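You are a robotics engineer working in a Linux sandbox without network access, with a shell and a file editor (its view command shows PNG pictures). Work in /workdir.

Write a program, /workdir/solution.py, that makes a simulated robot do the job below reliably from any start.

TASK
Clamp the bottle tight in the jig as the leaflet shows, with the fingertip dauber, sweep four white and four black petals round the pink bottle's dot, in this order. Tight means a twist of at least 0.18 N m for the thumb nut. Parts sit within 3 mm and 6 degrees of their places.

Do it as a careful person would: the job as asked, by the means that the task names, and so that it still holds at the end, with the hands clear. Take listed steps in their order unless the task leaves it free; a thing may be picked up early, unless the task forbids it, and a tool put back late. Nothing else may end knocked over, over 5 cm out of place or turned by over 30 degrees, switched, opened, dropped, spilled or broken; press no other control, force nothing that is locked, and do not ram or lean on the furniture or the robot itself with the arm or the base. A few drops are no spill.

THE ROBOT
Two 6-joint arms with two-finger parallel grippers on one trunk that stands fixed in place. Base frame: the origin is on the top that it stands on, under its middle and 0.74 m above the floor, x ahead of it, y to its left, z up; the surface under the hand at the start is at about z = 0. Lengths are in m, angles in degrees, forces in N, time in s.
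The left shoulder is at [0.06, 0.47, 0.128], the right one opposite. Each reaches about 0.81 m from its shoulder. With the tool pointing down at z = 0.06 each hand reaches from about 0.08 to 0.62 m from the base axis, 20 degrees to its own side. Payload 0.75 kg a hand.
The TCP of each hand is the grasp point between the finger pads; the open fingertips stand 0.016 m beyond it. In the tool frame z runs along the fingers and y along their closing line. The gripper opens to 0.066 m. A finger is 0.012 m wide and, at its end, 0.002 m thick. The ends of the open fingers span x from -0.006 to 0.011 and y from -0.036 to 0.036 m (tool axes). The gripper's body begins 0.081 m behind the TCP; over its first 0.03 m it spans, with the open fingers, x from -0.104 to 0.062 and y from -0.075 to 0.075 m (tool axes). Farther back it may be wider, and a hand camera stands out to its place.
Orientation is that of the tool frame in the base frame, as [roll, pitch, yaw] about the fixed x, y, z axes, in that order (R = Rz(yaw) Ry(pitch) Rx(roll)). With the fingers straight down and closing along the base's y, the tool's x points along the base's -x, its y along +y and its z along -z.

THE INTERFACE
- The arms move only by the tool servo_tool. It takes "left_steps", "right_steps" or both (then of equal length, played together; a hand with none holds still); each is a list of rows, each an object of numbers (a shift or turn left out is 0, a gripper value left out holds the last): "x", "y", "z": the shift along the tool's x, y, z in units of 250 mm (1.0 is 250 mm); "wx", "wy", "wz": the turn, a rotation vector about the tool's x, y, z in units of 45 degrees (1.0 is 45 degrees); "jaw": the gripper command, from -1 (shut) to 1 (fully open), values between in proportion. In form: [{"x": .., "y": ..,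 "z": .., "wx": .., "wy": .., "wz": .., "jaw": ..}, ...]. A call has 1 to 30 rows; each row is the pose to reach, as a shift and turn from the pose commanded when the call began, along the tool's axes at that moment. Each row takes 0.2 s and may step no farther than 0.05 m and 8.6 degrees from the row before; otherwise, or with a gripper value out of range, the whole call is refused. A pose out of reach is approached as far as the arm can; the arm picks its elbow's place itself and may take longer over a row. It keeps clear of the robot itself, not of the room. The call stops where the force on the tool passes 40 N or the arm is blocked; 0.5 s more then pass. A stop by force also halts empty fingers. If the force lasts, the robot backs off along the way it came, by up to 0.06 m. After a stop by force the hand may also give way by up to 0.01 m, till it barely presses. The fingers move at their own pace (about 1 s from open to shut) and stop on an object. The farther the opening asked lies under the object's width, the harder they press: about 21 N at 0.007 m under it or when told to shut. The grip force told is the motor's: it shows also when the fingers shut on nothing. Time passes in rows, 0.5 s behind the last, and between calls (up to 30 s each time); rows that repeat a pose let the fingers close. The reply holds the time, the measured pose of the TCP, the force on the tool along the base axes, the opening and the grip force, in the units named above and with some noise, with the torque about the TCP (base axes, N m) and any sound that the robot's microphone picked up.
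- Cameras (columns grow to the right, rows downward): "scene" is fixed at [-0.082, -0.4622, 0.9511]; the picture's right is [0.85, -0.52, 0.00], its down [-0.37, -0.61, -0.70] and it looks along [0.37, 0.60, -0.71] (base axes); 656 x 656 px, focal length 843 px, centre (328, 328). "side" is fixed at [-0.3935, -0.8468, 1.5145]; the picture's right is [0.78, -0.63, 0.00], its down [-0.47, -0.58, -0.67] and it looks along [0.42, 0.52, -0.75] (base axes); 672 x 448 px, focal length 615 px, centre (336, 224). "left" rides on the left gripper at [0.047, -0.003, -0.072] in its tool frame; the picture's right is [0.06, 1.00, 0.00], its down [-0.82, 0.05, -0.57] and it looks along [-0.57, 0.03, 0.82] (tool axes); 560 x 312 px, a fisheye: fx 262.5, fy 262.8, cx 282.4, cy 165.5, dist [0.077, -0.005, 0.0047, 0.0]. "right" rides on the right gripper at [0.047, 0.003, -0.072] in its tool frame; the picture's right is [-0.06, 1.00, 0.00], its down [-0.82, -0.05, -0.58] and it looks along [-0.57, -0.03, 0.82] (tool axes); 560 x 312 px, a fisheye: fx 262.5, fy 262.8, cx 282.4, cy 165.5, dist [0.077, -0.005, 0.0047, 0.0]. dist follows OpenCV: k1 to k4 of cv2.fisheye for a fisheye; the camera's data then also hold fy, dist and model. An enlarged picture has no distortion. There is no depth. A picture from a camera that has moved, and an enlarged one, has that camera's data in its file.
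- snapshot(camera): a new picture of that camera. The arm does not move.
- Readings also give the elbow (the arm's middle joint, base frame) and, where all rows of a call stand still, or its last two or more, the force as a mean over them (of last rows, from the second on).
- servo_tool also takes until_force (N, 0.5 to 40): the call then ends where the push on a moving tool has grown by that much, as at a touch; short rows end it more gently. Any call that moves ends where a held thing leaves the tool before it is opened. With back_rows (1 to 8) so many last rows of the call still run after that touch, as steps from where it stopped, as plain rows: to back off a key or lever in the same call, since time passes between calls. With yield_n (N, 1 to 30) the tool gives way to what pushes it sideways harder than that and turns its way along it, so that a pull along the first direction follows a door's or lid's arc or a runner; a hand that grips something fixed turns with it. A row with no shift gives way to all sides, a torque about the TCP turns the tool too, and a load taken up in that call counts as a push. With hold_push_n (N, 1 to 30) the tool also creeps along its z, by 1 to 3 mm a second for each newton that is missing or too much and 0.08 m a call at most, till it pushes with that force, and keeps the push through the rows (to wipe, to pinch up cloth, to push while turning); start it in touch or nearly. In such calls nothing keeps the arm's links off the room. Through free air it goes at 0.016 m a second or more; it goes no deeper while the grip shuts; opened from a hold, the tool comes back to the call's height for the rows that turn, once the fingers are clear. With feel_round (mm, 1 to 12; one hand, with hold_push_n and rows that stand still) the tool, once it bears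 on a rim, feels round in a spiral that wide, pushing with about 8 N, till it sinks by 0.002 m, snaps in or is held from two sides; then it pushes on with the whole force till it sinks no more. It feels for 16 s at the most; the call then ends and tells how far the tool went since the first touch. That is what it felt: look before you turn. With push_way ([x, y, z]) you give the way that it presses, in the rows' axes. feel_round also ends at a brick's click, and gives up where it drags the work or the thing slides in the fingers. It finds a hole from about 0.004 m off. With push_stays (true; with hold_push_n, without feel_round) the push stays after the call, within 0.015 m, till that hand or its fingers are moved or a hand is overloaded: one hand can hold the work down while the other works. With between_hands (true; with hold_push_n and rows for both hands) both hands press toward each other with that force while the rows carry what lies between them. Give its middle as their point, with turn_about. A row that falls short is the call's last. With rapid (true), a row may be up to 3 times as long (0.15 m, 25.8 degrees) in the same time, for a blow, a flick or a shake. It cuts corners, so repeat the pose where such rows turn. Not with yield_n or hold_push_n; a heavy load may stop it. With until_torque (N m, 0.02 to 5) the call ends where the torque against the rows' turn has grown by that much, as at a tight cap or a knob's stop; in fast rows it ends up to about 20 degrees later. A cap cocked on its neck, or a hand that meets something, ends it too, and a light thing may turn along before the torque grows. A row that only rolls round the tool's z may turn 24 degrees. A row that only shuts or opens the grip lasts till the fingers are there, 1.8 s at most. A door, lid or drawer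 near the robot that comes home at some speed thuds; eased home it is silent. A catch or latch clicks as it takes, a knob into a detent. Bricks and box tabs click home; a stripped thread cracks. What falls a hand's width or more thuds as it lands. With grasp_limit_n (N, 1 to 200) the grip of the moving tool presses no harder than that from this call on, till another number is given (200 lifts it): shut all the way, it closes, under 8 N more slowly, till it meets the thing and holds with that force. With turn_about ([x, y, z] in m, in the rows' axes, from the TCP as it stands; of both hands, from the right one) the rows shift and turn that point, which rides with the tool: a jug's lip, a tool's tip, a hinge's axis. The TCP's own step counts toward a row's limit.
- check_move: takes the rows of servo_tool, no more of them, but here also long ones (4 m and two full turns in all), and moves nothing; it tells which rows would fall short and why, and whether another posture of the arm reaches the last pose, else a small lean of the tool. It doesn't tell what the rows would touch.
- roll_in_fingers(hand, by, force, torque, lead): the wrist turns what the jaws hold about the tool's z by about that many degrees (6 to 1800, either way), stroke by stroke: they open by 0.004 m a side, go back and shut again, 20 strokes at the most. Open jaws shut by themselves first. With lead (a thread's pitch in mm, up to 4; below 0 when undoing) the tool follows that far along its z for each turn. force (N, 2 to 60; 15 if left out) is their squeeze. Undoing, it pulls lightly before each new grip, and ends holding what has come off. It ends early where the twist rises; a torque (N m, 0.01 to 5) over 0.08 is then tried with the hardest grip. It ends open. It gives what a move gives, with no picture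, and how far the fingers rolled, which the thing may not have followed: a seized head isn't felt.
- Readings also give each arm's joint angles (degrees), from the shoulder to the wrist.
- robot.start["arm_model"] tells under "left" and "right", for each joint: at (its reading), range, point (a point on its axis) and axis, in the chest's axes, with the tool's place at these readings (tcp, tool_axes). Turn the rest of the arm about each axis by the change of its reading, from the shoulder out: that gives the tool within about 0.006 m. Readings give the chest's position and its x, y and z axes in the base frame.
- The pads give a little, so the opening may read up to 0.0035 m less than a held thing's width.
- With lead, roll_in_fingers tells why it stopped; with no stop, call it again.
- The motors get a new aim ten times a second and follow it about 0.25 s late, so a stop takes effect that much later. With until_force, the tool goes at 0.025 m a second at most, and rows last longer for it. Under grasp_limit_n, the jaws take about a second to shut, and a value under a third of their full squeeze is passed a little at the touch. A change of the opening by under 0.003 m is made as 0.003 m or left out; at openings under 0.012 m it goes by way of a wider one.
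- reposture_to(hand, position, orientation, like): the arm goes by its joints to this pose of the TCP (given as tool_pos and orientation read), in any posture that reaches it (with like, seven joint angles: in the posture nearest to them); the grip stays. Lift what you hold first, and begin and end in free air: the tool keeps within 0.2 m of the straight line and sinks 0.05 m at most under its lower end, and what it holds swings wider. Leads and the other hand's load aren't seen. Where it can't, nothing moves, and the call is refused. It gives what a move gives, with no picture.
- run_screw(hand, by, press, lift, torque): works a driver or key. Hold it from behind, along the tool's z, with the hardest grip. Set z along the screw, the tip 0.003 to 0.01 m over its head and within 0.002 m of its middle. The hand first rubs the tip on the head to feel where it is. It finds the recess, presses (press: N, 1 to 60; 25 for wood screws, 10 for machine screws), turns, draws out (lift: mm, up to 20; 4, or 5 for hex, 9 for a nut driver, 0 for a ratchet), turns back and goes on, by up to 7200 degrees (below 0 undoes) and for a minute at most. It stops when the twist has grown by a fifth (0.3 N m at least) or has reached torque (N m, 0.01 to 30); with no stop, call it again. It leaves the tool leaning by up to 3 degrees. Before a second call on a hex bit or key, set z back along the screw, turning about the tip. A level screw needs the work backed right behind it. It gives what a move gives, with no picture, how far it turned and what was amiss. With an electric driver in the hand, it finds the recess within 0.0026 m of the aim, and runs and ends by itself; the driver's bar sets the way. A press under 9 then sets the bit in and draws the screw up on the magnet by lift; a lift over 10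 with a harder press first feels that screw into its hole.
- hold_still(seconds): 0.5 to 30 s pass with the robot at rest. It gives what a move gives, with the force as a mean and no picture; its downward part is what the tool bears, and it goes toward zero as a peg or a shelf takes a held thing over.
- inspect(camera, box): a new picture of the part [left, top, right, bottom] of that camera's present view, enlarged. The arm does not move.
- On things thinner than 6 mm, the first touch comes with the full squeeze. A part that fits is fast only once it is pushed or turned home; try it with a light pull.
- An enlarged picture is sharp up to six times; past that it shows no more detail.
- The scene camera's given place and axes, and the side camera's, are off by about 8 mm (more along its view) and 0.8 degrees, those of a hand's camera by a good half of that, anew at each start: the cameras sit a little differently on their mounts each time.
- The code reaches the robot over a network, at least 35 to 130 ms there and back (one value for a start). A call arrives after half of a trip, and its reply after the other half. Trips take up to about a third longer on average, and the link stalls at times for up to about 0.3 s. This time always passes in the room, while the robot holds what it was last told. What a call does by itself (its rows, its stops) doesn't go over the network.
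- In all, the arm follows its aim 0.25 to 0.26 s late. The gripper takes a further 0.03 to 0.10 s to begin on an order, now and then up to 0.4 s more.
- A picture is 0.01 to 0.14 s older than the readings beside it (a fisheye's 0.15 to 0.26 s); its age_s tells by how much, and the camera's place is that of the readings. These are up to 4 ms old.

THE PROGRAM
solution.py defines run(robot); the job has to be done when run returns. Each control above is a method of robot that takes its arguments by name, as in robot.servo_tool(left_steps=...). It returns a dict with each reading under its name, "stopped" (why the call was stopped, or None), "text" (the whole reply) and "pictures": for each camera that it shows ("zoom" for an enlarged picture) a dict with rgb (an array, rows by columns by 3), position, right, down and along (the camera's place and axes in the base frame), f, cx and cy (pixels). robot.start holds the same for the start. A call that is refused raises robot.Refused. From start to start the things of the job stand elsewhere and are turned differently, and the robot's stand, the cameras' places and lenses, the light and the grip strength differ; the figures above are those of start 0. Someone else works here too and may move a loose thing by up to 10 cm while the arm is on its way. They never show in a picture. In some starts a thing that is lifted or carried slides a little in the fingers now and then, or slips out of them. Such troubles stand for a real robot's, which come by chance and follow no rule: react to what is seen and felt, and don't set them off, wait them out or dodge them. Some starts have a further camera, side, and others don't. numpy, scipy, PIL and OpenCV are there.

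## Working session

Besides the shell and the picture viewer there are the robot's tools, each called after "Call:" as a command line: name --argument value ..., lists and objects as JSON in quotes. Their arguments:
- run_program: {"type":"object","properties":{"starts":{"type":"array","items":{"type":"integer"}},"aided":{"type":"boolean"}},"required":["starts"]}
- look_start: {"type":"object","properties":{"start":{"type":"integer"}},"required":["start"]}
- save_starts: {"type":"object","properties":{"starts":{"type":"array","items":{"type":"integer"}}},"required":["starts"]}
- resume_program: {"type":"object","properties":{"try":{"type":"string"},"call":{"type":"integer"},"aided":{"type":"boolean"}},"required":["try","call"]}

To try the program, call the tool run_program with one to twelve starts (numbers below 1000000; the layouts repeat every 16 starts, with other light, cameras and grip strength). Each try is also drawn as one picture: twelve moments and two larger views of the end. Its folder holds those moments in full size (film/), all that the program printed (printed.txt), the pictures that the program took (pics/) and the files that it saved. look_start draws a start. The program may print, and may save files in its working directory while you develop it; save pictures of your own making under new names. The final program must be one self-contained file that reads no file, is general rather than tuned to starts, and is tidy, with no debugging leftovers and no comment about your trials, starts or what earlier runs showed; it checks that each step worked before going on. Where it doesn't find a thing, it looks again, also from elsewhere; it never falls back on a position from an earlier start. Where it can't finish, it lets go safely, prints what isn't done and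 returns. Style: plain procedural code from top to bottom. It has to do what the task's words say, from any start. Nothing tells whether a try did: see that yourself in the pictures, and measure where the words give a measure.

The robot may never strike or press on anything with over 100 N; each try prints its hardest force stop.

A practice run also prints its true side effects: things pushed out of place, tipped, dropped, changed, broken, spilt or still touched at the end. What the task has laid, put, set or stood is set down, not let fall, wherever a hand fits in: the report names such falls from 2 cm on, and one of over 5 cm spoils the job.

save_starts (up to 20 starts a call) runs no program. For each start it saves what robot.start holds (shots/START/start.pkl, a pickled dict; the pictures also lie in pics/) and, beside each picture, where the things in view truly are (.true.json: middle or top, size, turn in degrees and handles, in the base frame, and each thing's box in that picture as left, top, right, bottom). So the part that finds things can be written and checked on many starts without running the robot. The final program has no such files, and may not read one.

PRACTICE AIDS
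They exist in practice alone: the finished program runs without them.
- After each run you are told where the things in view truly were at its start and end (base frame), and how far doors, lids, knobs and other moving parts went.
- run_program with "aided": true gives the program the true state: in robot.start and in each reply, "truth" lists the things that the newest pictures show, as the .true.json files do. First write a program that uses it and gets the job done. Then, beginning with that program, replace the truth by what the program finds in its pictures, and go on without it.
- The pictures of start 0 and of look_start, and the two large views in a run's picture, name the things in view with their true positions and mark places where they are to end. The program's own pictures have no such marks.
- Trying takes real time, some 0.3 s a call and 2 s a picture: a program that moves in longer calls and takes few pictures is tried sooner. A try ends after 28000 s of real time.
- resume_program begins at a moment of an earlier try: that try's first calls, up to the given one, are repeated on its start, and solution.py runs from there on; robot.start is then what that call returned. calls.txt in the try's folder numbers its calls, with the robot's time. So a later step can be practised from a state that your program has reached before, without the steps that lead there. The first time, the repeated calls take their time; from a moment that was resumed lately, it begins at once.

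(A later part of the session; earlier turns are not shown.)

```bash
cd /workdir; cat src/c_vision.py src/d_arm.py
```

```text
# ---------------------------------------------------------------- pictures and edge fitting

def prepare(picture):
    """A picture's lens data, with a smoothed copy in which edges count by their contrast."""
    view = dict(picture)
    view["image"] = cv2.GaussianBlur(np.log(picture["rgb"].astype(np.float32) + 20), (0, 0), 0.7)
    view["told"] = pose(picture["position"],
                        Rotation.from_matrix(np.c_[picture["right"], picture["down"], picture["along"]]).as_matrix())
    return view


def project(view, points):
    """Pixels of points given in the camera's frame."""
    x, y, z = points[..., 0], points[..., 1], points[..., 2]
    if view.get("model") == "fisheye":
        r = np.maximum(np.hypot(x, y), 1e-9)
        angle = np.minimum(np.arctan2(r, z), 1.5)
        scale = angle * np.polyval(np.r_[view["dist"][::-1], 1], angle ** 2) / r
    else:
        scale = 1 / np.maximum(z, 1e-3)
    return np.stack([view["cx"] + view["f"] * x * scale, view["cy"] + view.get("fy", view["f"]) * y * scale], -1)


def rays(view, pixels):
    """Unit directions of pixels in the camera's frame."""
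    xy = (np.asarray(pixels, float) - [view["cx"], view["cy"]]) / [view["f"], view.get("fy", view["f"])]
    if view.get("model") != "fisheye":
        return unit(np.concatenate([xy, np.ones_like(xy[..., :1])], -1))
    table = np.linspace(0, 1.5, 300)
    angle = np.interp(np.linalg.norm(xy, axis=-1, keepdims=True),
                      table * np.polyval(np.r_[view["dist"][::-1], 1], table ** 2), table)
    return np.concatenate([unit(xy) * np.sin(angle), np.cos(angle)], -1)


def on_level(view, camera, pixels, z):
    """Where the rays through these pixels meet the level plane at height z."""
    ways = rays(view, pixels) @ camera[:3, :3].T
    return camera[:3, 3] + ways * (z - camera[2, 3]) / np.minimum(ways[..., 2:], -1e-3)


def in_frame(view, pixels, margin=3):
    rows, columns = view["rgb"].shape[:2]
    return ((pixels >= margin) & (pixels <= [columns - 1 - margin, rows - 1 - margin])).all(-1)


def sample(image, pixels):
    flat = pixels.reshape(len(pixels), -1, 2).astype(np.float32)
    values = cv2.remap(image, flat, None, cv2.INTER_LINEAR, borderMode=cv2.BORDER_REPLICATE)
    return values.reshape(pixels.shape[:-1] + image.shape[2:])


def hidden(eye, points, things):
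    """Which points lie behind a solid of these things, seen from the eye."""
    covered = np.zeros(len(points), bool)
    for thing in things:
        back = inv(thing["pose"])
        start, ends = carry(back, eye), carry(back, points)
        for body in thing["shape"]["solids"]:
            planes = body["planes"]
            gap = planes[:, :3] @ start + planes[:, 3]
            rate = (ends - start) @ planes[:, :3].T
            crossing = -gap / np.where(np.abs(rate) < 1e-12, 1e-12, rate)
            enter = np.where(rate < 0, crossing, 0).max(1)
            leave = np.where(rate >= 0, crossing, 1).min(1)
            covered |= enter < leave
    return covered


def outline(thing, eye):
    """Points and directions, in the thing's frame, of its edges and of its round parts' contours."""
    eye = carry(inv(thing["pose"]), eye)
    rows = [thing["shape"]["edges"]]
    for origin, axis, s, r, slope in thing["shape"]["lathes"]:
        along = (eye - origin) @ axis
        across = eye - origin - along * axis
        toward, aside = unit(across), np.cross(axis, unit(across))
        cosine = (r + slope * (along - s)) / max(np.linalg.norm(across), 1e-6)
        seen = np.abs(cosine) < 0.95
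        for side in (1, -1):
            out = np.outer(cosine[seen], toward) + side * np.outer(np.sqrt(1 - cosine[seen] ** 2), aside)
            points = origin + np.outer(s[seen], axis) + r[seen, None] * out
            rows.append(np.c_[points, unit(np.cross(out - np.outer(slope[seen], axis), eye - points))])
    return np.concatenate(rows)


def traces(view, relative, edges):
    """Pixels and unit normals of edge points; relative is their thing's pose in the camera's frame."""
    points = carry(relative, edges[:, :3])
    pixels = project(view, points)
    along = project(view, points + 1e-4 * edges[:, 3:] @ relative[:3, :3].T) - pixels
    return pixels, unit(along[:, ::-1] * [1, -1])


def visible_edges(view, camera, thing, blockers):
    edges = outline(thing, camera[:3, 3])
    points = carry(thing["pose"], edges[:, :3])
    sight = unit(points - camera[:3, 3])
    keep = in_frame(view, project(view, carry(inv(camera), points))) & (sight @ camera[:3, 2] > 0.3)
    keep &= np.abs((sight * (edges[:, 3:] @ thing["pose"][:3, :3].T)).sum(1)) < 0.995
    edges, points = edges[keep], points[keep]
    return edges[~hidden(camera[:3, 3], points, [thing] + [b for b in blockers if b is not thing])]


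def tinted(colours, tint):
    """How surely, from 0 to 1, these logarithmic colours are of a tint."""
    return np.clip(0.5 + (colours @ np.float32(tint[0]) - tint[1]) / 0.12, 0, 1)


def nearest_steps(view, pixels, normals, reach, tint=None):
    """For each point, the distance along its normal to the likeliest colour step, and its strength.

    With a tint, only steps count that have it on one side.
    """
    offsets = np.arange(-reach - 1.5, reach + 1.6, 0.5)
    tangents = normals[:, ::-1] * [1, -1]
    lines = pixels[:, None] + offsets[:, None] * normals[:, None]
    profile = sum(sample(view["image"], lines + k * tangents[:, None]) for k in (-2, -1, 0, 1, 2)) / 5
    slope = np.linalg.norm(profile[:, 4:] - profile[:, :-4], axis=-1)
    middle, before, after = slope[:, 1:-1], slope[:, :-2], slope[:, 2:]
    places = offsets[3:-3] + 0.25 * (after - before) / np.maximum(2 * middle - before - after, 1e-6)
    peaks = (middle >= before) & (middle > after)
    if tint:
        own = tinted(profile, tint)
        peaks &= np.maximum(own[:, :-6], own[:, 6:]) > 0.5
    merit = np.where(peaks, np.sqrt(np.minimum(middle, 0.8)) * np.exp(-0.5 * (offsets[3:-3] / (0.8 * reach)) ** 2), 0)
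    best = merit.argmax(1)[:, None]
    strength = np.take_along_axis(np.where(peaks, middle, 0), best, 1)[:, 0]
    return np.where(strength > 0, np.take_along_axis(places, best, 1)[:, 0], 0), strength


def edge_rates(view, relative, edges, normals):
    """How far the edge points move along their normals as their thing shifts and turns in its own frame."""
    points = carry(relative, edges[:, :3])
    base = project(view, points)
    push = np.stack([((project(view, points + 1e-5 * axis) - base) * normals).sum(1) / 1e-5
                     for axis in relative[:3, :3].T], 1)
    return np.c_[push, np.cross(edges[:, :3], push)]


def transfer(T):
    """Carries a small shift and turn from the frame at T to the frame that T is given in."""
    A = np.zeros((6, 6))
    A[:3, :3] = A[3:, 3:] = T[:3, :3]
    A[:3, 3:] = np.cross(T[:3, 3], T[:3, :3].T).T
    return A


def fit(views, camera, things, blockers=(), doubt=None, reaches=(8, 5, 3, 2, 2)):
    """Moves the camera and the things until the things' edges lie on the pictures' colour steps.

    The views share one camera. doubt is the covariance of its pose (None: it is fixed); a thing's
    "spread" tells how far it may be from its "guess". Each thing gets a new "pose", its "match"
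    (the share of its edges that were found) and their "count". Returns the camera's pose.
    """
    first, size = camera, 6 * (len(things) + 1)
    finest = min(view["f"] for view in views)
    for reach in reaches:
        found = []
        for view in views:
            span = min(reach * (view["f"] / finest if reach > 2 else 1), 30)
            for k, thing in enumerate(things):
                edges = visible_edges(view, camera, thing, list(things) + list(blockers))
                if len(edges):
                    pixels, normals = traces(view, inv(camera) @ thing["pose"], edges)
                    offsets, strength = nearest_steps(view, pixels, normals, span, thing["shape"]["tint"])
                    crowding = np.minimum(1, view["f"] / 400) if len(views) > 1 else 1
                    found.append((view, k, edges, normals, pixels + offsets[:, None] * normals,
                                  crowding * np.clip((strength - 0.04) / 0.15, 0, 1), span))
        for _ in range(3):
            H, g = np.zeros((size, size)), np.zeros(size)
            H[:6, :6] = np.linalg.inv(np.eye(6) * 1e-14 + (0 if doubt is None else doubt))
            g[:6] = -H[:6, :6] @ to_vector(inv(first) @ camera)
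            for k, thing in enumerate(things):
                own = slice(6 * k + 6, 6 * k + 12)
                H[own, own] = np.diag(1 / (thing["spread"] ** 2 + 1e-14))
                g[own] = -H[own, own] @ to_vector(inv(thing["guess"]) @ thing["pose"])
                thing["count"], thing["hits"] = 0, 0
            for view, k, edges, normals, targets, trust, span in found:
                relative = inv(camera) @ things[k]["pose"]
                miss = ((targets - project(view, carry(relative, edges[:, :3]))) * normals).sum(1)
                scale = max(0.35 * span, 0.7)
                weight = trust / (1 + (miss / scale) ** 2) ** 2 / (2 * scale) ** 2
                J = np.zeros((len(edges), size))
                J[:, 6 * k + 6:6 * k + 12] = edge_rates(view, relative, edges, normals)
                J[:, :6] = -J[:, 6 * k + 6:6 * k + 12] @ transfer(inv(relative))
                H += J.T @ (J * weight[:, None])
                g += J.T @ (weight * miss)
                things[k]["count"] += len(edges)
                things[k]["hits"] += ((trust > 0.1) & (np.abs(miss) < 1.2 + 0.0008 * view["f"])).sum()
            step = np.linalg.solve(H, g)
            camera = camera @ from_vector(step[:6])
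            for k, thing in enumerate(things):
                thing["pose"] = thing["pose"] @ from_vector(step[6 * k + 6:6 * k + 12])
    for thing in things:
        thing["match"] = thing["hits"] / max(thing["count"], 1)
    views[0]["doubt"] = np.linalg.inv(H)[:6, :6]
    return camera


def edge_maps(view, slack):
    """For eight edge directions, how strong an edge of that direction lies within slack pixels."""
    dx, dy = (cv2.Sobel(view["image"], cv2.CV_32F, *order) / 4 for order in ((1, 0), (0, 1)))
    total = np.sqrt((dx ** 2 + dy ** 2).sum(-1)) + 1e-6
    disc = cv2.getStructuringElement(cv2.MORPH_ELLIPSE, (2 * slack + 1, 2 * slack + 1))
    maps = []
    for angle in np.arange(8) * np.pi / 8:
        part = np.linalg.norm(dx * np.cos(angle) + dy * np.sin(angle), axis=-1) / total
        strength = (np.clip((total - 0.06) / 0.25, 0, 1) * part ** 10).astype(np.float32)
        maps.append(cv2.GaussianBlur(cv2.dilate(strength, disc), (0, 0), 0.5 * slack + 0.3))
    return np.stack(maps)


def agreement(view, maps, relatives, edges):
    """Mean edge strength under a thing's edges, for many poses of it in the camera's frame."""
    points = np.einsum("kij,nj->kni", relatives[:, :3, :3], edges[:, :3]) + relatives[:, None, :3, 3]
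    pixels = project(view, points)
    along = project(view, points + 1e-3 * np.einsum("kij,nj->kni", relatives[:, :3, :3], edges[:, 3:])) - pixels
    bins = np.round(np.arctan2(-along[..., 0], along[..., 1]) * 8 / np.pi).astype(int) % 8
    inside = in_frame(view, pixels, 1)
    u, v = np.round(np.where(inside[..., None], pixels, 0)).astype(int).transpose(2, 0, 1)
    return np.where(inside, maps[bins, v, u], 0.15).mean(1)


def scatter(T, covariance, count, rng):
    """Poses drawn at random round T, with this covariance in T's own frame."""
    steps = rng.multivariate_normal(np.zeros(6), covariance, count, method="eigh")
    moves = np.tile(np.eye(4), (count, 1, 1))
    moves[:, :3, :3], moves[:, :3, 3] = Rotation.from_rotvec(steps[:, 3:]).as_matrix(), steps[:, :3]
    return T @ moves


def search(view, camera, thing, blockers, covariance, count=2500):
    """The pose of a thing that suits the picture's edges best, within a covariance round its pose."""
    edges = visible_edges(view, camera, thing, blockers)
    if len(edges) < 10:
        return thing["pose"]
    edges = edges[::1 + len(edges) // 160]
    rng = np.random.default_rng(0)
    first = inv(camera) @ thing["pose"]
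    precision = np.linalg.inv(covariance + np.eye(6) * 1e-10)
    seeds = first[None]
    for slack, narrowing in ((5, 1.1), (3, 0.35), (2, 0.15), (1, 0.06)):
        tries = np.concatenate([seeds] + [scatter(T, covariance * narrowing ** 2, count // len(seeds), rng)
                                          for T in seeds])
        away = inv(first) @ tries
        away = np.c_[away[:, :3, 3], Rotation.from_matrix(away[:, :3, :3]).as_rotvec()]
        merit = agreement(view, edge_maps(view, slack), tries, edges) - 0.002 * ((away @ precision) * away).sum(1)
        seeds = tries[np.argsort(-merit)[:12]]
    return camera @ seeds[0]


def placed(shape, T, mm=0.0, degrees=0.0):
    """A thing of this shape, believed to be at T within so many millimetres and degrees."""
    return {"shape": shape, "pose": T, "guess": T, "spread": spread(np.array(mm), np.array(degrees))}


# ---------------------------------------------------------------- the arms

JOINTS = [0, 1, 3, 4, 5, 6]            # the third of the seven readings belongs to no joint
DOWN = pose(R=np.diag([-1.0, 1.0, -1.0]))
FULL_OPENING = 66.0
WRIST_REACH = 0.597                    # from the shoulder, with the elbow still a little bent
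TIPS = shift(3.9 * MM, 0, 15.5 * MM)   # the point between the fingertips, in the tool's frame
# What is unknown about an arm: six joint offsets (degrees), the sag of shoulder, elbow and
# wrist (degrees per N m), and the place of its foot beside the jig (mm).
ERROR_SPREAD = np.r_[2.0, 2.0, 2.0, 3.0, 3.0, 3.0, 0.2, 0.4, 1.0, 1.0, 20.0, 20.0, 1.0]


class Failed(Exception):
    """A step of the job could not be done."""


def new_arm(robot, side):
    first = robot.start
    arm = {"robot": robot, "side": side, "model": first["arm_model"][side], "errors": np.zeros(len(ERROR_SPREAD)),
           "error_doubt": np.diag(ERROR_SPREAD ** 2), "sightings": [], "fix": np.zeros(6), "load": None,
           "chest": pose(first["chest position"], np.array(first["chest axes"]).T)}
    note(arm, first)
    arm["mount"] = inv(arm["read"]) @ prepare(first["pictures"][side])["told"]
    arm["foot"] = carry(arm["chest"], arm["model"]["point"][0]) * [1, 1, 0]
    return arm


def note(arm, reply):
    side = arm["side"]
    arm["reply"] = reply
    arm["read"] = pose(reply[side + "_tool_pos"],
                       Rotation.from_euler("xyz", reply[side + "_orientation"], degrees=True).as_matrix())
    arm["angles"] = np.array(reply[side + "_joint angles"])[JOINTS]
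    arm["opening"] = reply[side + "_opening"] / MM
    arm["force"] = np.array(reply.get(side + "_mean force", reply[side + "_force"]))
    return reply


def forward(arm, angles):
    """Tool poses, joint axes and points on them, for rows of six joint angles."""
    model, angles = arm["model"], np.atleast_2d(angles)
    T = np.tile(arm["chest"], (len(angles), 1, 1))
    axes, points = [], []
    for column, k in enumerate(JOINTS):
        axis, point = unit(np.array(model["axis"][k])), np.array(model["point"][k])
        axes.append(T[:, :3, :3] @ axis)
        points.append(T[:, :3, :3] @ point + T[:, :3, 3])
        step = np.tile(np.eye(4), (len(angles), 1, 1))
        step[:, :3, :3] = Rotation.from_rotvec(np.outer(angles[:, column] - model["at"][k], axis) * DEG).as_matrix()
        step[:, :3, 3] = point - step[:, :3, :3] @ point
        T = T @ step
    tool = pose(model["tcp"], Rotation.from_matrix(np.array(model["tool_axes"]).T).as_matrix())
    return T @ tool, np.stack(axes, 1), np.stack(points, 1)


def warp(arm, angles, errors):
    """Transforms from the tool's pose as read to its true pose, for rows of joint angles."""
    tools, axes, points = forward(arm, angles)
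    hand = tools[:, :3, :3] @ [-0.015, 0, -0.11] + tools[:, :3, 3]
    masses = ((0.8, (points[:, 1] + points[:, 2]) / 2, 1), (0.9, (points[:, 2] + points[:, 4]) / 2, 2), (0.75, hand, 4))
    bent = np.atleast_2d(angles) + errors[:6]
    for joint, sag in zip((1, 2, 3, 4), errors[6:10]):
        for mass, middle, last in masses:
            if joint <= last:
                bent[:, joint] += sag * (np.cross(middle - points[:, joint], [0, 0, -9.8 * mass]) * axes[:, joint]).sum(1)
    return pose(errors[10:] * MM) @ forward(arm, bent)[0] @ np.linalg.inv(tools)


def true_pose(arm, angles):
    return warp(arm, angles, arm["errors"])[0] @ forward(arm, angles)[0][0]


def hand_pose(arm):
    """Where the tool truly is: the reading, corrected by the calibration and by the last look."""
    T = warp(arm, arm["angles"], arm["errors"])[0] @ arm["read"]
    return pose(T[:3, 3] + arm["fix"][:3], Rotation.from_rotvec(arm["fix"][3:]).as_matrix() @ T[:3, :3])


def correct(arm, true):
    """Takes over a true pose of the tool that was seen in a picture."""
    T = warp(arm, arm["angles"], arm["errors"])[0] @ arm["read"]
    arm["fix"] = np.r_[true[:3, 3] - T[:3, 3], to_vector(true @ inv(T))[3:]]


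def pose_doubt(arm):
    """Covariance of the tool's true pose, in its own frame."""
    base = warp(arm, arm["angles"], arm["errors"])[0] @ arm["read"]
    rates = np.stack([to_vector(inv(base) @ warp(arm, arm["angles"], arm["errors"] + 0.01 * step)[0] @ arm["read"])
                      for step in np.eye(len(ERROR_SPREAD))], 1) / 0.01
    return rates @ arm["error_doubt"] @ rates.T + np.diag(spread(1.0, 0.3) ** 2)


def calibrate(arm):
    """Fits the arm's errors to all the tool poses that were seen against the jig."""
    angles, reads, trues, weights = (np.array(column) for column in zip(*arm["sightings"]))

    def misses(errors):
        gaps = np.linalg.inv(trues) @ warp(arm, angles, errors) @ reads
        gaps = np.c_[gaps[:, :3, 3], Rotation.from_matrix(gaps[:, :3, :3]).as_rotvec()]
        return np.r_[np.einsum("kij,kj->ki", weights, gaps).ravel(), errors / ERROR_SPREAD]

    result = least_squares(misses, arm["errors"], loss="soft_l1", f_scale=2.0)
    arm["errors"], arm["error_doubt"] = result.x, np.linalg.inv(result.jac.T @ result.jac)


def joint_rates(arm, angles):
    """How the tool shifts and turns, in the base's axes, for each degree of each joint."""
    tools, axes, points = forward(arm, angles)
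    return np.r_[np.cross(axes[0], tools[0, :3, 3] - points[0]).T, axes[0].T] * DEG


def in_range(arm, angles):
    """Which rows of joint angles are well within the joints' ranges and the arm's reach."""
    low, high = np.array(arm["model"]["range"])[JOINTS].T
    points = forward(arm, angles)[2]
    inside = ((angles > low + 3) & (angles < high - 3)).all(-1)
    return inside & (np.linalg.norm(points[:, 4] - points[:, 1], axis=1) < WRIST_REACH)


def angles_for(arm, target):
    """Joint angles that put the tool at a true pose with the elbow up, or None if it is out of reach."""
    bearing = np.arctan2(*(target[:3, 3] - 0.19 * target[:3, 2] - arm["foot"])[1::-1]) / DEG
    angles = np.array([arm["model"]["axis"][0][2] * bearing, 10.0, 100.0, 0.0, 70.0, 0.0])
    tools, axes, _ = forward(arm, angles)
    angles[5] = wrap(heading(inv(tools[0]) @ target) * np.sign(axes[0, 5] @ tools[0, :3, 2]))
    for _ in range(20):
        tool = true_pose(arm, angles)
        gap = np.r_[target[:3, 3] - tool[:3, 3], to_vector(target @ inv(tool))[3:]]
        if np.abs(gap).max() < 1e-4:
            angles[5] = wrap(angles[5])
            return angles if in_range(arm, angles)[0] else None
        rates = joint_rates(arm, angles)
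        step = np.linalg.solve(rates.T @ rates + 1e-9 * np.eye(6), rates.T @ gap)
        angles = angles + step * min(1, 25 / np.abs(step).max())
    return None


def row(step, jaw=None):
    values = dict(zip(("x", "y", "z", "wx", "wy", "wz"), map(float, np.r_[step[:3] / 0.25, step[3:] / DEG / 45])))
    return values if jaw is None else {**values, "jaw": jaw}


def play(arm, rows, **options):
    """Plays rows. Unless options ask for a stop, a stop means that the hand has met or lost something."""
    reply = note(arm, arm["robot"].servo_tool(**{arm["side"] + "_steps": rows}, **options))
    if reply["stopped"] and not options:
        raise Failed("the %s arm %s" % (arm["side"], reply["stopped"].split(";")[0]))
    return reply


def follow(arm, path, rest=1, **options):
    """Plays tool poses, given relative to the present one, in as few calls as they need."""
    path, origin = list(path) + [path[-1]] * rest, np.eye(4)
    for first in range(0, len(path), 30):
        reply = play(arm, [row(to_vector(inv(origin) @ T)) for T in path[first:first + 30]], **options)
        origin = path[first:first + 30][-1]
        if reply["stopped"]:
            break
    return reply


def eased(step, pace=20.0, spin=6.0):
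    """Shares of a step, row by row, that start and end gently: pace mm and spin degrees a row at most."""
    count = int(np.ceil(1.3 * max(np.linalg.norm(step[:3]) / MM / pace, np.linalg.norm(step[3:]) / DEG / spin, 0.1)))
    s = np.arange(1, count + 1) / count
    return s - 0.3 * np.sin(2 * np.pi * s) / (2 * np.pi)


def glide(arm, target, pace=20.0, rest=1, **options):
    """A straight move to a true pose near by."""
    step = to_vector(inv(hand_pose(arm)) @ target)
    return follow(arm, [from_vector(step * s) for s in eased(step, pace)], rest, **options)


def settle(arm, target, mm=(1.0, 1.0, 2.0), degrees=0.7, tries=12, point=np.eye(4)):
    """Nudges a point that rides with the tool to a true pose; the joints stick, so it takes many small steps."""
    for count in range(tries + 1):
        now = hand_pose(arm) @ point
        gap = np.r_[target[:3, 3] - now[:3, 3], to_vector(target @ inv(now))[3:]]
        if (np.abs(to_vector(inv(target) @ now)) <= spread(np.array(mm), np.array(degrees))).all():
            return True
        if count < tries:
            gap *= np.r_[0.55, 0.55, 0.8, 0.5, 0.5, 0.5] if count else 0.8
            aim = pose(now[:3, 3] + gap[:3], Rotation.from_rotvec(gap[3:]).as_matrix() @ now[:3, :3])
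            glide(arm, aim @ inv(point), rest=0)
    return False


def set_opening(arm, millimetres, rows=1, **options):
    jaw = float(np.clip(2 * millimetres / FULL_OPENING - 1, -1, 1))
    return play(arm, [{"jaw": jaw}] * rows, **options)
```

```bash
cd /workdir; cat src/e_plan.py src/f_look.py src/g_find.py
```

```text
# ---------------------------------------------------------------- keeping clear

ROOMY = 0.02      # the distance from everything that long moves keep


def finger_solids(opening, grow):
    sections = (((8.9, -1), (0, 2), 15.5), ((20, -21), (5, 26), -39), ((26, -28), (6, 34), -52), ((20, -28), (8, 34), -80))
    return [solid([(x, side * (opening / 2 + y), z) for xs, ys, z in piece for x in xs for y in ys], grow)
            for side in (1, -1) for piece in (sections[:2], sections[1:])]


@cache
def hand_skin(opening):
    """Points on the fingers, the rail, the camera, the mount opposite it and the wrist, in the tool's frame."""
    body = (((-28, 26), (-75, 75), (-115, -81)), ((35, 62), (-12, 12), (-88, -64)),
            ((-104, -55), (-23, 23), (-140, -98)), ((-32, 32), (-35, 35), (-230, -115)))
    return np.concatenate([skin(finger_solids(opening, 0), 6), skin([block(*ranges) for ranges in body], 13)])


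def distance_to(things, clouds):
    """For each cloud of points, its least distance from the things' solids; below zero where it reaches into one."""
    least = np.full(len(clouds), ROOMY + 0.025)
    points, owners = clouds.reshape(-1, 3), np.repeat(np.arange(len(clouds)), clouds.shape[1])
    low, high = points.min(0), points.max(0)
    for thing in things:
        for body in thing["shape"]["solids"]:
            corners = carry(thing["pose"], body["corners"])
            start, end = corners.min(0) - least.max(), corners.max(0) + least.max()
            if (start < high).all() and (end > low).all():
                near = ((points > start) & (points < end)).all(1)
                gaps = carry(inv(thing["pose"]), points[near]) @ body["planes"][:, :3].T + body["planes"][:, 3]
                np.minimum.at(least, owners[near], gaps.max(1))
    return least


def obstacles(arm, room, *spared):
    """All that the arm must keep off: the fixtures, its own foot, and the parts but for the held and spared ones."""
    foot = shape([], [turned((0, 0, 0), (0, 0, 1), ((0, radius), (height, radius)))
                      for radius, height in ((106, 22), (74, 82), (55, 150))])
    parts = [part for part in room["parts"] if not any(part is other for other in (arm["load"], *spared))]
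    return room["fixtures"] + parts + [placed(foot, pose(arm["foot"] + arm["errors"][10:] * MM))]


def clearance(arm, room, angles, things, opening, cargo=None):
    """For rows of joint angles, how far the hand, points that it carries and the arm's links are from everything."""
    tools, axes, points = forward(arm, angles)
    tools = warp(arm, angles, arm["errors"]) @ tools
    hand = hand_skin(round(opening)) if cargo is None else np.concatenate([hand_skin(round(opening)), cargo])
    hand = hand @ tools[:, :3, :3].transpose(0, 2, 1) + tools[:, None, :3, 3]
    shoulder, elbow, wrist = (points[:, k] + arm["errors"][10:] * MM for k in (1, 2, 4))
    knee = shoulder + Rotation.from_rotvec(-11.3 * DEG * axes[:, 1]).apply(elbow - shoulder)
    links = np.concatenate([np.linspace(shoulder, knee, 16, axis=1), np.linspace(elbow, wrist, 12, axis=1)], 1)
    upper_arm = np.linalg.norm(hand[:, ::5, None] - links[:, None, :12:2], axis=-1).min((1, 2)) - 0.032
    return np.min([distance_to(things + room["walls"], hand), distance_to(room["walls"], links) - 0.022,
                   hand[..., 2].min(1) + 0.007, upper_arm], 0)


def cargo_of(arm):
    return carry(arm["grip"], arm["load"]["kind"]["skin"]) if arm["load"] else None


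def swing(arm, goal, pace=28.0):
    """A move in which all joints turn evenly to the goal's angles."""
    fine = forward(arm, np.linspace(arm["angles"], goal, 21))[0]
    length, twist = (20 * max(np.linalg.norm(to_vector(inv(a) @ b)[part]) for a, b in zip(fine, fine[1:]))
                     for part in (slice(3), slice(3, 6)))
    shares = eased(np.r_[length, 0, 0, twist, 0, 0], pace if length > 0.08 else pace / 3, 8.0)
    arm["fix"] = np.zeros(6)
    follow(arm, inv(fine[0]) @ forward(arm, arm["angles"] + np.outer(shares, goal - arm["angles"]))[0])


def stations(a, b):
    """Joint angles at short intervals on an even move."""
    return np.linspace(a, b, int(np.abs(b - a)[:5].max() / 1.5 + abs(b - a)[5] / 8) + 3)


def way_out(arm, start, hub, measure):
    """Joint angles on the roomiest short way from start to the hub, found step by step on a lattice."""
    moves = np.array([move for move in product((-1, 0, 1), (-1, 0, 1), (0, 1)) if any(move)])
    least = min(measure(start)[0] - 0.0015, 0.003)
    hub = np.r_[hub[:5], start[5]]
    queue, visited = [(0.0, 0.0, (0, 0, 0), [tuple(start)])], set()
    while queue and len(visited) < 500:
        _, cost, cell, way = heappop(queue)
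        if cell not in visited:
            visited.add(cell)
            here = np.array(way[-1])
            if measure(here)[0] > ROOMY and measure(stations(here, hub)).min() > ROOMY:
                return np.array(way + [hub])
            steps = np.linalg.solve(joint_rates(arm, here), np.c_[moves * 0.012, 0 * moves].T).T * [1, 1, 1, 1, 1, 0]
            gaps = np.minimum(measure(here + steps / 2), measure(here + steps))
            costs = cost + np.linalg.norm(moves, axis=1) * (1 + 4 * (1 - gaps / ROOMY).clip(0) ** 2)
            remaining = np.linalg.norm(forward(arm, here + steps)[0][:, :3, 3] - forward(arm, hub)[0][0, :3, 3], axis=1)
            for k in np.flatnonzero((gaps > least) & in_range(arm, here + steps)):
                heappush(queue, (costs[k] + 2 * remaining[k] / 0.012, costs[k], tuple(cell + moves[k]),
                                 way + [tuple(here + steps[k])]))
    raise Failed("the %s arm finds no clear way" % arm["side"])


def find_way(arm, room, goal):
    """Joint angles to pass on a clear way to the goal: by a hub in free air, with all short cuts that are as safe."""
    things, cargo = obstacles(arm, room), cargo_of(arm)

    def measure(angles):
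        return clearance(arm, room, angles, things, arm["opening"], cargo)

    if measure(stations(arm["angles"], goal)).min() > ROOMY:
        return [goal]
    inward = unit(room["jig"]["pose"][:3, 3] - arm["foot"])
    hub = angles_for(arm, pose(arm["foot"] + 0.33 * inward + [0, 0, 0.25]) @ DOWN)
    way = np.concatenate([way_out(arm, arm["angles"], hub, measure), way_out(arm, goal, hub, measure)[::-1]])
    gaps, passed = measure(way).clip(None, ROOMY), [0]
    while passed[-1] < len(way) - 1:
        for k in range(len(way) - 1, passed[-1], -1):
            cut = stations(way[passed[-1]], way[k])
            nearest = np.linalg.norm(cut[:, None, :3] - way[passed[-1]:k + 1, :3], axis=-1).argmin(1)
            if k == passed[-1] + 1 or (measure(cut) > gaps[passed[-1] + nearest] - 0.002).all():
                passed.append(k)
                break
    debug("way with", len(passed) - 2, "vias; gaps", gaps[passed] / MM)
    return way[passed[1:]]


def travel(arm, room, target, pace=28.0):
    """Goes to a true pose on a clear way."""
    goal = angles_for(arm, target)
    if goal is None:
        raise Failed("a pose is out of the %s arm's reach" % arm["side"])
    for angles in find_way(arm, room, goal):
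        swing(arm, angles, pace)

# ---------------------------------------------------------------- looking with a hand's camera

def finger_edges(opening):
    """The edges of the two fingers that the hand's camera sees, in the tool's frame."""
    lines = (((8.9, -0.1, 15.5), (-1, -0.1, 15.5), 0.6), ((-1, -0.1, 15.5), (-14, 3.5, -20), 1.5),
             ((8.9, 1.8, 15.5), (15.2, 15.6, -16), 1.5))
    return [stroke(*[(x, side * (opening / 2 + y), z) for x, y, z in (a, b)], pitch)
            for side in (1, -1) for a, b, pitch in lines]


def snapshot(arm):
    return prepare(arm["robot"].snapshot(camera=arm["side"])["pictures"][arm["side"]])


def enlarged(arm, wide, points, margin=12):
    """An enlarged picture of the part of the hand camera's view that holds these points."""
    pixels = project(wide, carry(inv(hand_pose(arm) @ arm["mount"]), points))
    rows, columns = wide["rgb"].shape[:2]
    low, high = (np.clip(end, 0, [columns, rows]) for end in (pixels.min(0), pixels.max(0)))
    half = np.clip((high - low).max() / 2 + margin, 50, 150)
    middle = np.clip((low + high) / 2, half, [columns - half, rows - half])
    box = [int(value) for value in np.r_[middle - half, middle + half]]
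    return prepare(arm["robot"].inspect(camera=arm["side"], box=box)["pictures"]["zoom"])


def own_blockers(arm, tool):
    """What hides the view from the hand itself: the fingers, and what they hold."""
    blockers = [placed(shape([], finger_solids(arm["opening"], 1.0)), tool)]
    if arm["load"]:
        blockers.append(placed(arm["load"]["shape"], tool @ arm["grip"]))
    return blockers


def find_mount(arm):
    """Finds the camera's place on the hand from how it sees the open and half-open fingers."""
    told = None
    for opening in (FULL_OPENING, 36.0, FULL_OPENING):
        set_opening(arm, opening, 4)
        wide = snapshot(arm)
        fingers = placed(shape(finger_edges(arm["opening"]), []), np.eye(4))
        if told is None:
            told, doubt = inv(arm["read"]) @ wide["told"], np.diag(spread(np.array([4, 4, 6]), 0.35) ** 2)
            A = transfer(told)
            arm["mount"] = inv(search(wide, told, fingers, [], A @ doubt @ A.T, 5000)) @ told
            arm["mount"] = pose(fit([wide], arm["mount"], [fingers], doubt=doubt)[:3, 3], told[:3, :3])
        near = enlarged(arm, wide, carry(hand_pose(arm), fingers["shape"]["edges"][:, :3]), 0)
        arm["mount"] = fit([wide, near], arm["mount"], [fingers], doubt=doubt, reaches=(4, 3, 2, 2))
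        doubt = wide["doubt"] + np.diag(spread(0.2, 0.05) ** 2)
    if fingers["match"] < 0.6:
        raise Failed("the %s camera does not make out its fingers" % arm["side"])


def camera_doubt(arm):
    A = transfer(inv(arm["mount"]))
    return A @ pose_doubt(arm) @ A.T


def sight_jig(arm, room, view, wide_search=False):
    """Finds the tool's true pose from the jig's edges, and adds it to the arm's calibration."""
    jig, tool = room["jig"], hand_pose(arm)
    camera, doubt = tool @ arm["mount"], camera_doubt(arm)
    others = [part for part in room["parts"] if part is not arm["load"]]
    if wide_search:
        A = transfer(inv(jig["pose"]) @ camera)
        seen = search(view, camera, jig, own_blockers(arm, tool) + others, A @ doubt @ A.T, 4000)
        camera = jig["pose"] @ inv(seen) @ camera
    camera = fit([view], camera, [jig], own_blockers(arm, camera @ inv(arm["mount"])) + others, 4 * doubt, (5, 3, 2, 2))
    debug("jig match %.2f of %d" % (jig["match"], jig["count"]), to_vector(inv(tool) @ camera @ inv(arm["mount"])) / spread(1, 1))
    if jig["match"] < 0.75 or jig["count"] < (200 if wide_search else 60):
        return False
    A = transfer(arm["mount"])
    weight = np.linalg.cholesky(np.linalg.inv(A @ view["doubt"] @ A.T + np.diag(spread(0.5, 0.25) ** 2))).T
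    arm["sightings"].append((arm["angles"], arm["read"], camera @ inv(arm["mount"]), weight))
    calibrate(arm)
    correct(arm, camera @ inv(arm["mount"]))
    return True


def sight_load(arm, room, view, mm=3.0, degrees=4.0):
    """Finds how the held part sits between the fingers. Returns whether it is there."""
    load = placed(arm["load"]["shape"], arm["grip"], (mm, 0.7, mm), (1.5, degrees, 1.5))
    others = [thing for thing in room["parts"] + room["fixtures"] if thing is not arm["load"]]
    fingers = own_blockers(arm, np.eye(4))[:1] + [placed(thing["shape"], inv(hand_pose(arm)) @ thing["pose"]) for thing in others]
    load["pose"] = search(view, arm["mount"], load, fingers, np.diag(load["spread"] ** 2), 800)
    fit([view], arm["mount"], [load], fingers, reaches=(4, 3, 2, 2))
    debug("load match %.2f of %d" % (load["match"], load["count"]), to_vector(inv(arm["grip"]) @ load["pose"]) / spread(1, 1))
    keep("load", view, arm["mount"], [load], fingers)
    if load["match"] > 0.6:
        arm["grip"] = load["pose"]
    return load["match"] > 0.6


def sight_part(arm, room, part, view, mm=6.0, degrees=5.0):
    """Finds a standing part near where it was last seen. Returns whether it is there."""
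    tool = hand_pose(arm)
    blockers = own_blockers(arm, tool) + [thing for thing in room["parts"] + room["fixtures"] if thing is not part]
    seen = placed(part["shape"], part["pose"], (mm, mm, 3), (0.7, 0.7, degrees))
    seen["pose"] = search(view, tool @ arm["mount"], seen, blockers, np.diag(seen["spread"] ** 2), 1200)
    fit([view], tool @ arm["mount"], [seen], blockers, reaches=(4, 3, 2, 2))
    debug(part["kind"]["name"], "match %.2f of %d" % (seen["match"], seen["count"]), to_vector(inv(part["pose"]) @ seen["pose"]) / spread(1, 1))
    keep("part", view, tool @ arm["mount"], [seen], blockers)
    if seen["match"] > 0.65:
        part["pose"] = seen["pose"]
    return seen["match"] > 0.65


def aimed(arm, point, distance, yaw, lean=0.0, ahead=-16.0):
    """A tool pose that shows a point at this distance, so many degrees off the camera's axis."""
    R = (turn("z", yaw) @ turn("y", lean) @ DOWN)[:3, :3]
    sight = arm["mount"][:3, :3] @ [0, np.sin(ahead * DEG), np.cos(ahead * DEG)]
    return pose(np.asarray(point) - R @ (arm["mount"][:3, 3] + distance * sight), R)

# ---------------------------------------------------------------- finding the jig and calibrating on it

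CELL = 0.003
MAP_X, MAP_Y = np.meshgrid(np.arange(-0.1, 0.8, CELL), np.arange(-0.8, 0.8, CELL))


def from_above(view, camera, image, z):
    """A picture laid onto the level plane at height z, and which cells of that map it shows."""
    points = carry(inv(camera), np.stack([MAP_X, MAP_Y, np.full_like(MAP_X, z)], -1))
    pixels = project(view, points)
    return sample(image, pixels), in_frame(view, pixels) & (unit(points)[..., 2] > 0.4)


def find_flat(view, camera, shape_of_thing):
    """The pose on the table at which the long edges of a flat thing's top suit the picture best."""
    heights, counts = np.unique(shape_of_thing["edges"][:, 2], return_counts=True)
    edges = shape_of_thing["edges"][shape_of_thing["edges"][:, 2] == heights[counts.argmax()]][::4]
    image, shown = from_above(view, camera, view["image"], edges[0, 2])
    border = int(np.linalg.norm(edges[:, :2], axis=1).max() / CELL) + 2
    maps = np.pad(edge_maps({"image": image}, 1) * shown, ((0, 0), (border, border), (border, border)))
    rows, columns = MAP_X.shape
    results = []
    for yaw in range(0, 360, 2):
        R = turn("z", yaw)[:3, :3]
        cells, along = np.round(edges[:, :3] @ R.T / CELL).astype(int) + border, edges[:, 3:] @ R.T
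        bins = np.round(np.arctan2(-along[:, 0], along[:, 1]) * 8 / np.pi).astype(int) % 8
        merit = sum(maps[k, v:v + rows, u:u + columns] for k, (u, v, _) in zip(bins, cells))
        best = np.unravel_index(merit.argmax(), merit.shape)
        results.append((merit[best], shift(MAP_X[best], MAP_Y[best]) @ turn("z", yaw)))
    return max(results, key=lambda result: result[0])[1]


def find_jig(robot):
    """The jig as one of the fixed cameras shows it."""
    for camera in [name for name in ("scene", "side") if name in robot.start["pictures"]] * 2:
        view = prepare(robot.snapshot(camera=camera)["pictures"][camera])
        jig = placed(jig_shape(), find_flat(view, view["told"], jig_shape()), (30, 30, 0), (0, 0, 3))
        fit([view], view["told"], [jig], doubt=np.diag(spread(8, 0.8) ** 2))
        debug("jig by", camera, jig["match"], jig["pose"][:3, 3] / MM, heading(jig["pose"]))
        if jig["match"] > 0.55:
            return placed(jig["shape"], jig["pose"])
    raise Failed("the jig was not found")


def jig_views(arm, room):
    """Joint angles at which the hand is above the jig and sees many of its edges, each with their number."""
    jig, lens, rng, views = room["jig"], prepare(arm["robot"].start["pictures"][arm["side"]]), np.random.default_rng(0), []
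    for _ in range(250):
        point = carry(jig["pose"], [0, rng.uniform(-0.15, 0.15), 0.018])
        bearing = np.arctan2(*(point - arm["foot"])[1::-1]) / DEG
        tool = aimed(arm, point, rng.uniform(0.24, 0.36), bearing + rng.uniform(-120, 120), rng.uniform(-25, 25))
        tool = pose(tool[:3, 3]) @ turn("z", bearing) @ turn("y", rng.uniform(-15, 10)) @ turn("z", -bearing) @ pose(R=tool[:3, :3])
        above = carry(inv(jig["pose"]), tool[:3, 3])
        angles = angles_for(arm, tool) if abs(above[0]) < 0.11 and above[2] > 0.18 else None
        if angles is not None and angles[1] > -12:
            count = len(visible_edges(lens, tool @ arm["mount"], jig, own_blockers(arm, tool)))
            if count > 330:
                views.append((angles, count))
    return views


def calibrate_on_jig(arm, room):
    """Looks at the jig from many postures, each as unlike the earlier ones as can be."""
    views, visited = jig_views(arm, room), []
    debug(len(views), "jig views")
    while views and len(visited) < 14 and len(arm["sightings"]) < 7:
        if arm["sightings"]:
            merits = [min(np.linalg.norm((angles - other) * [1, 1, 1, 1, 1, 0.4]) for other in visited)
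                      for angles, _ in views]
        else:
            merits = [count for _, count in views]
        angles, _ = views.pop(int(np.argmax(merits)))
        for station in find_way(arm, room, angles):
            swing(arm, station)
        if not visited:
            find_mount(arm)
        visited.append(angles)
        view = snapshot(arm)
        sight_jig(arm, room, view, wide_search=True)
        record("calib", arm, view)
    debug("errors", arm["errors"])
    if len(arm["sightings"]) < 4:
        raise Failed("the %s camera does not make out the jig" % arm["side"])
```

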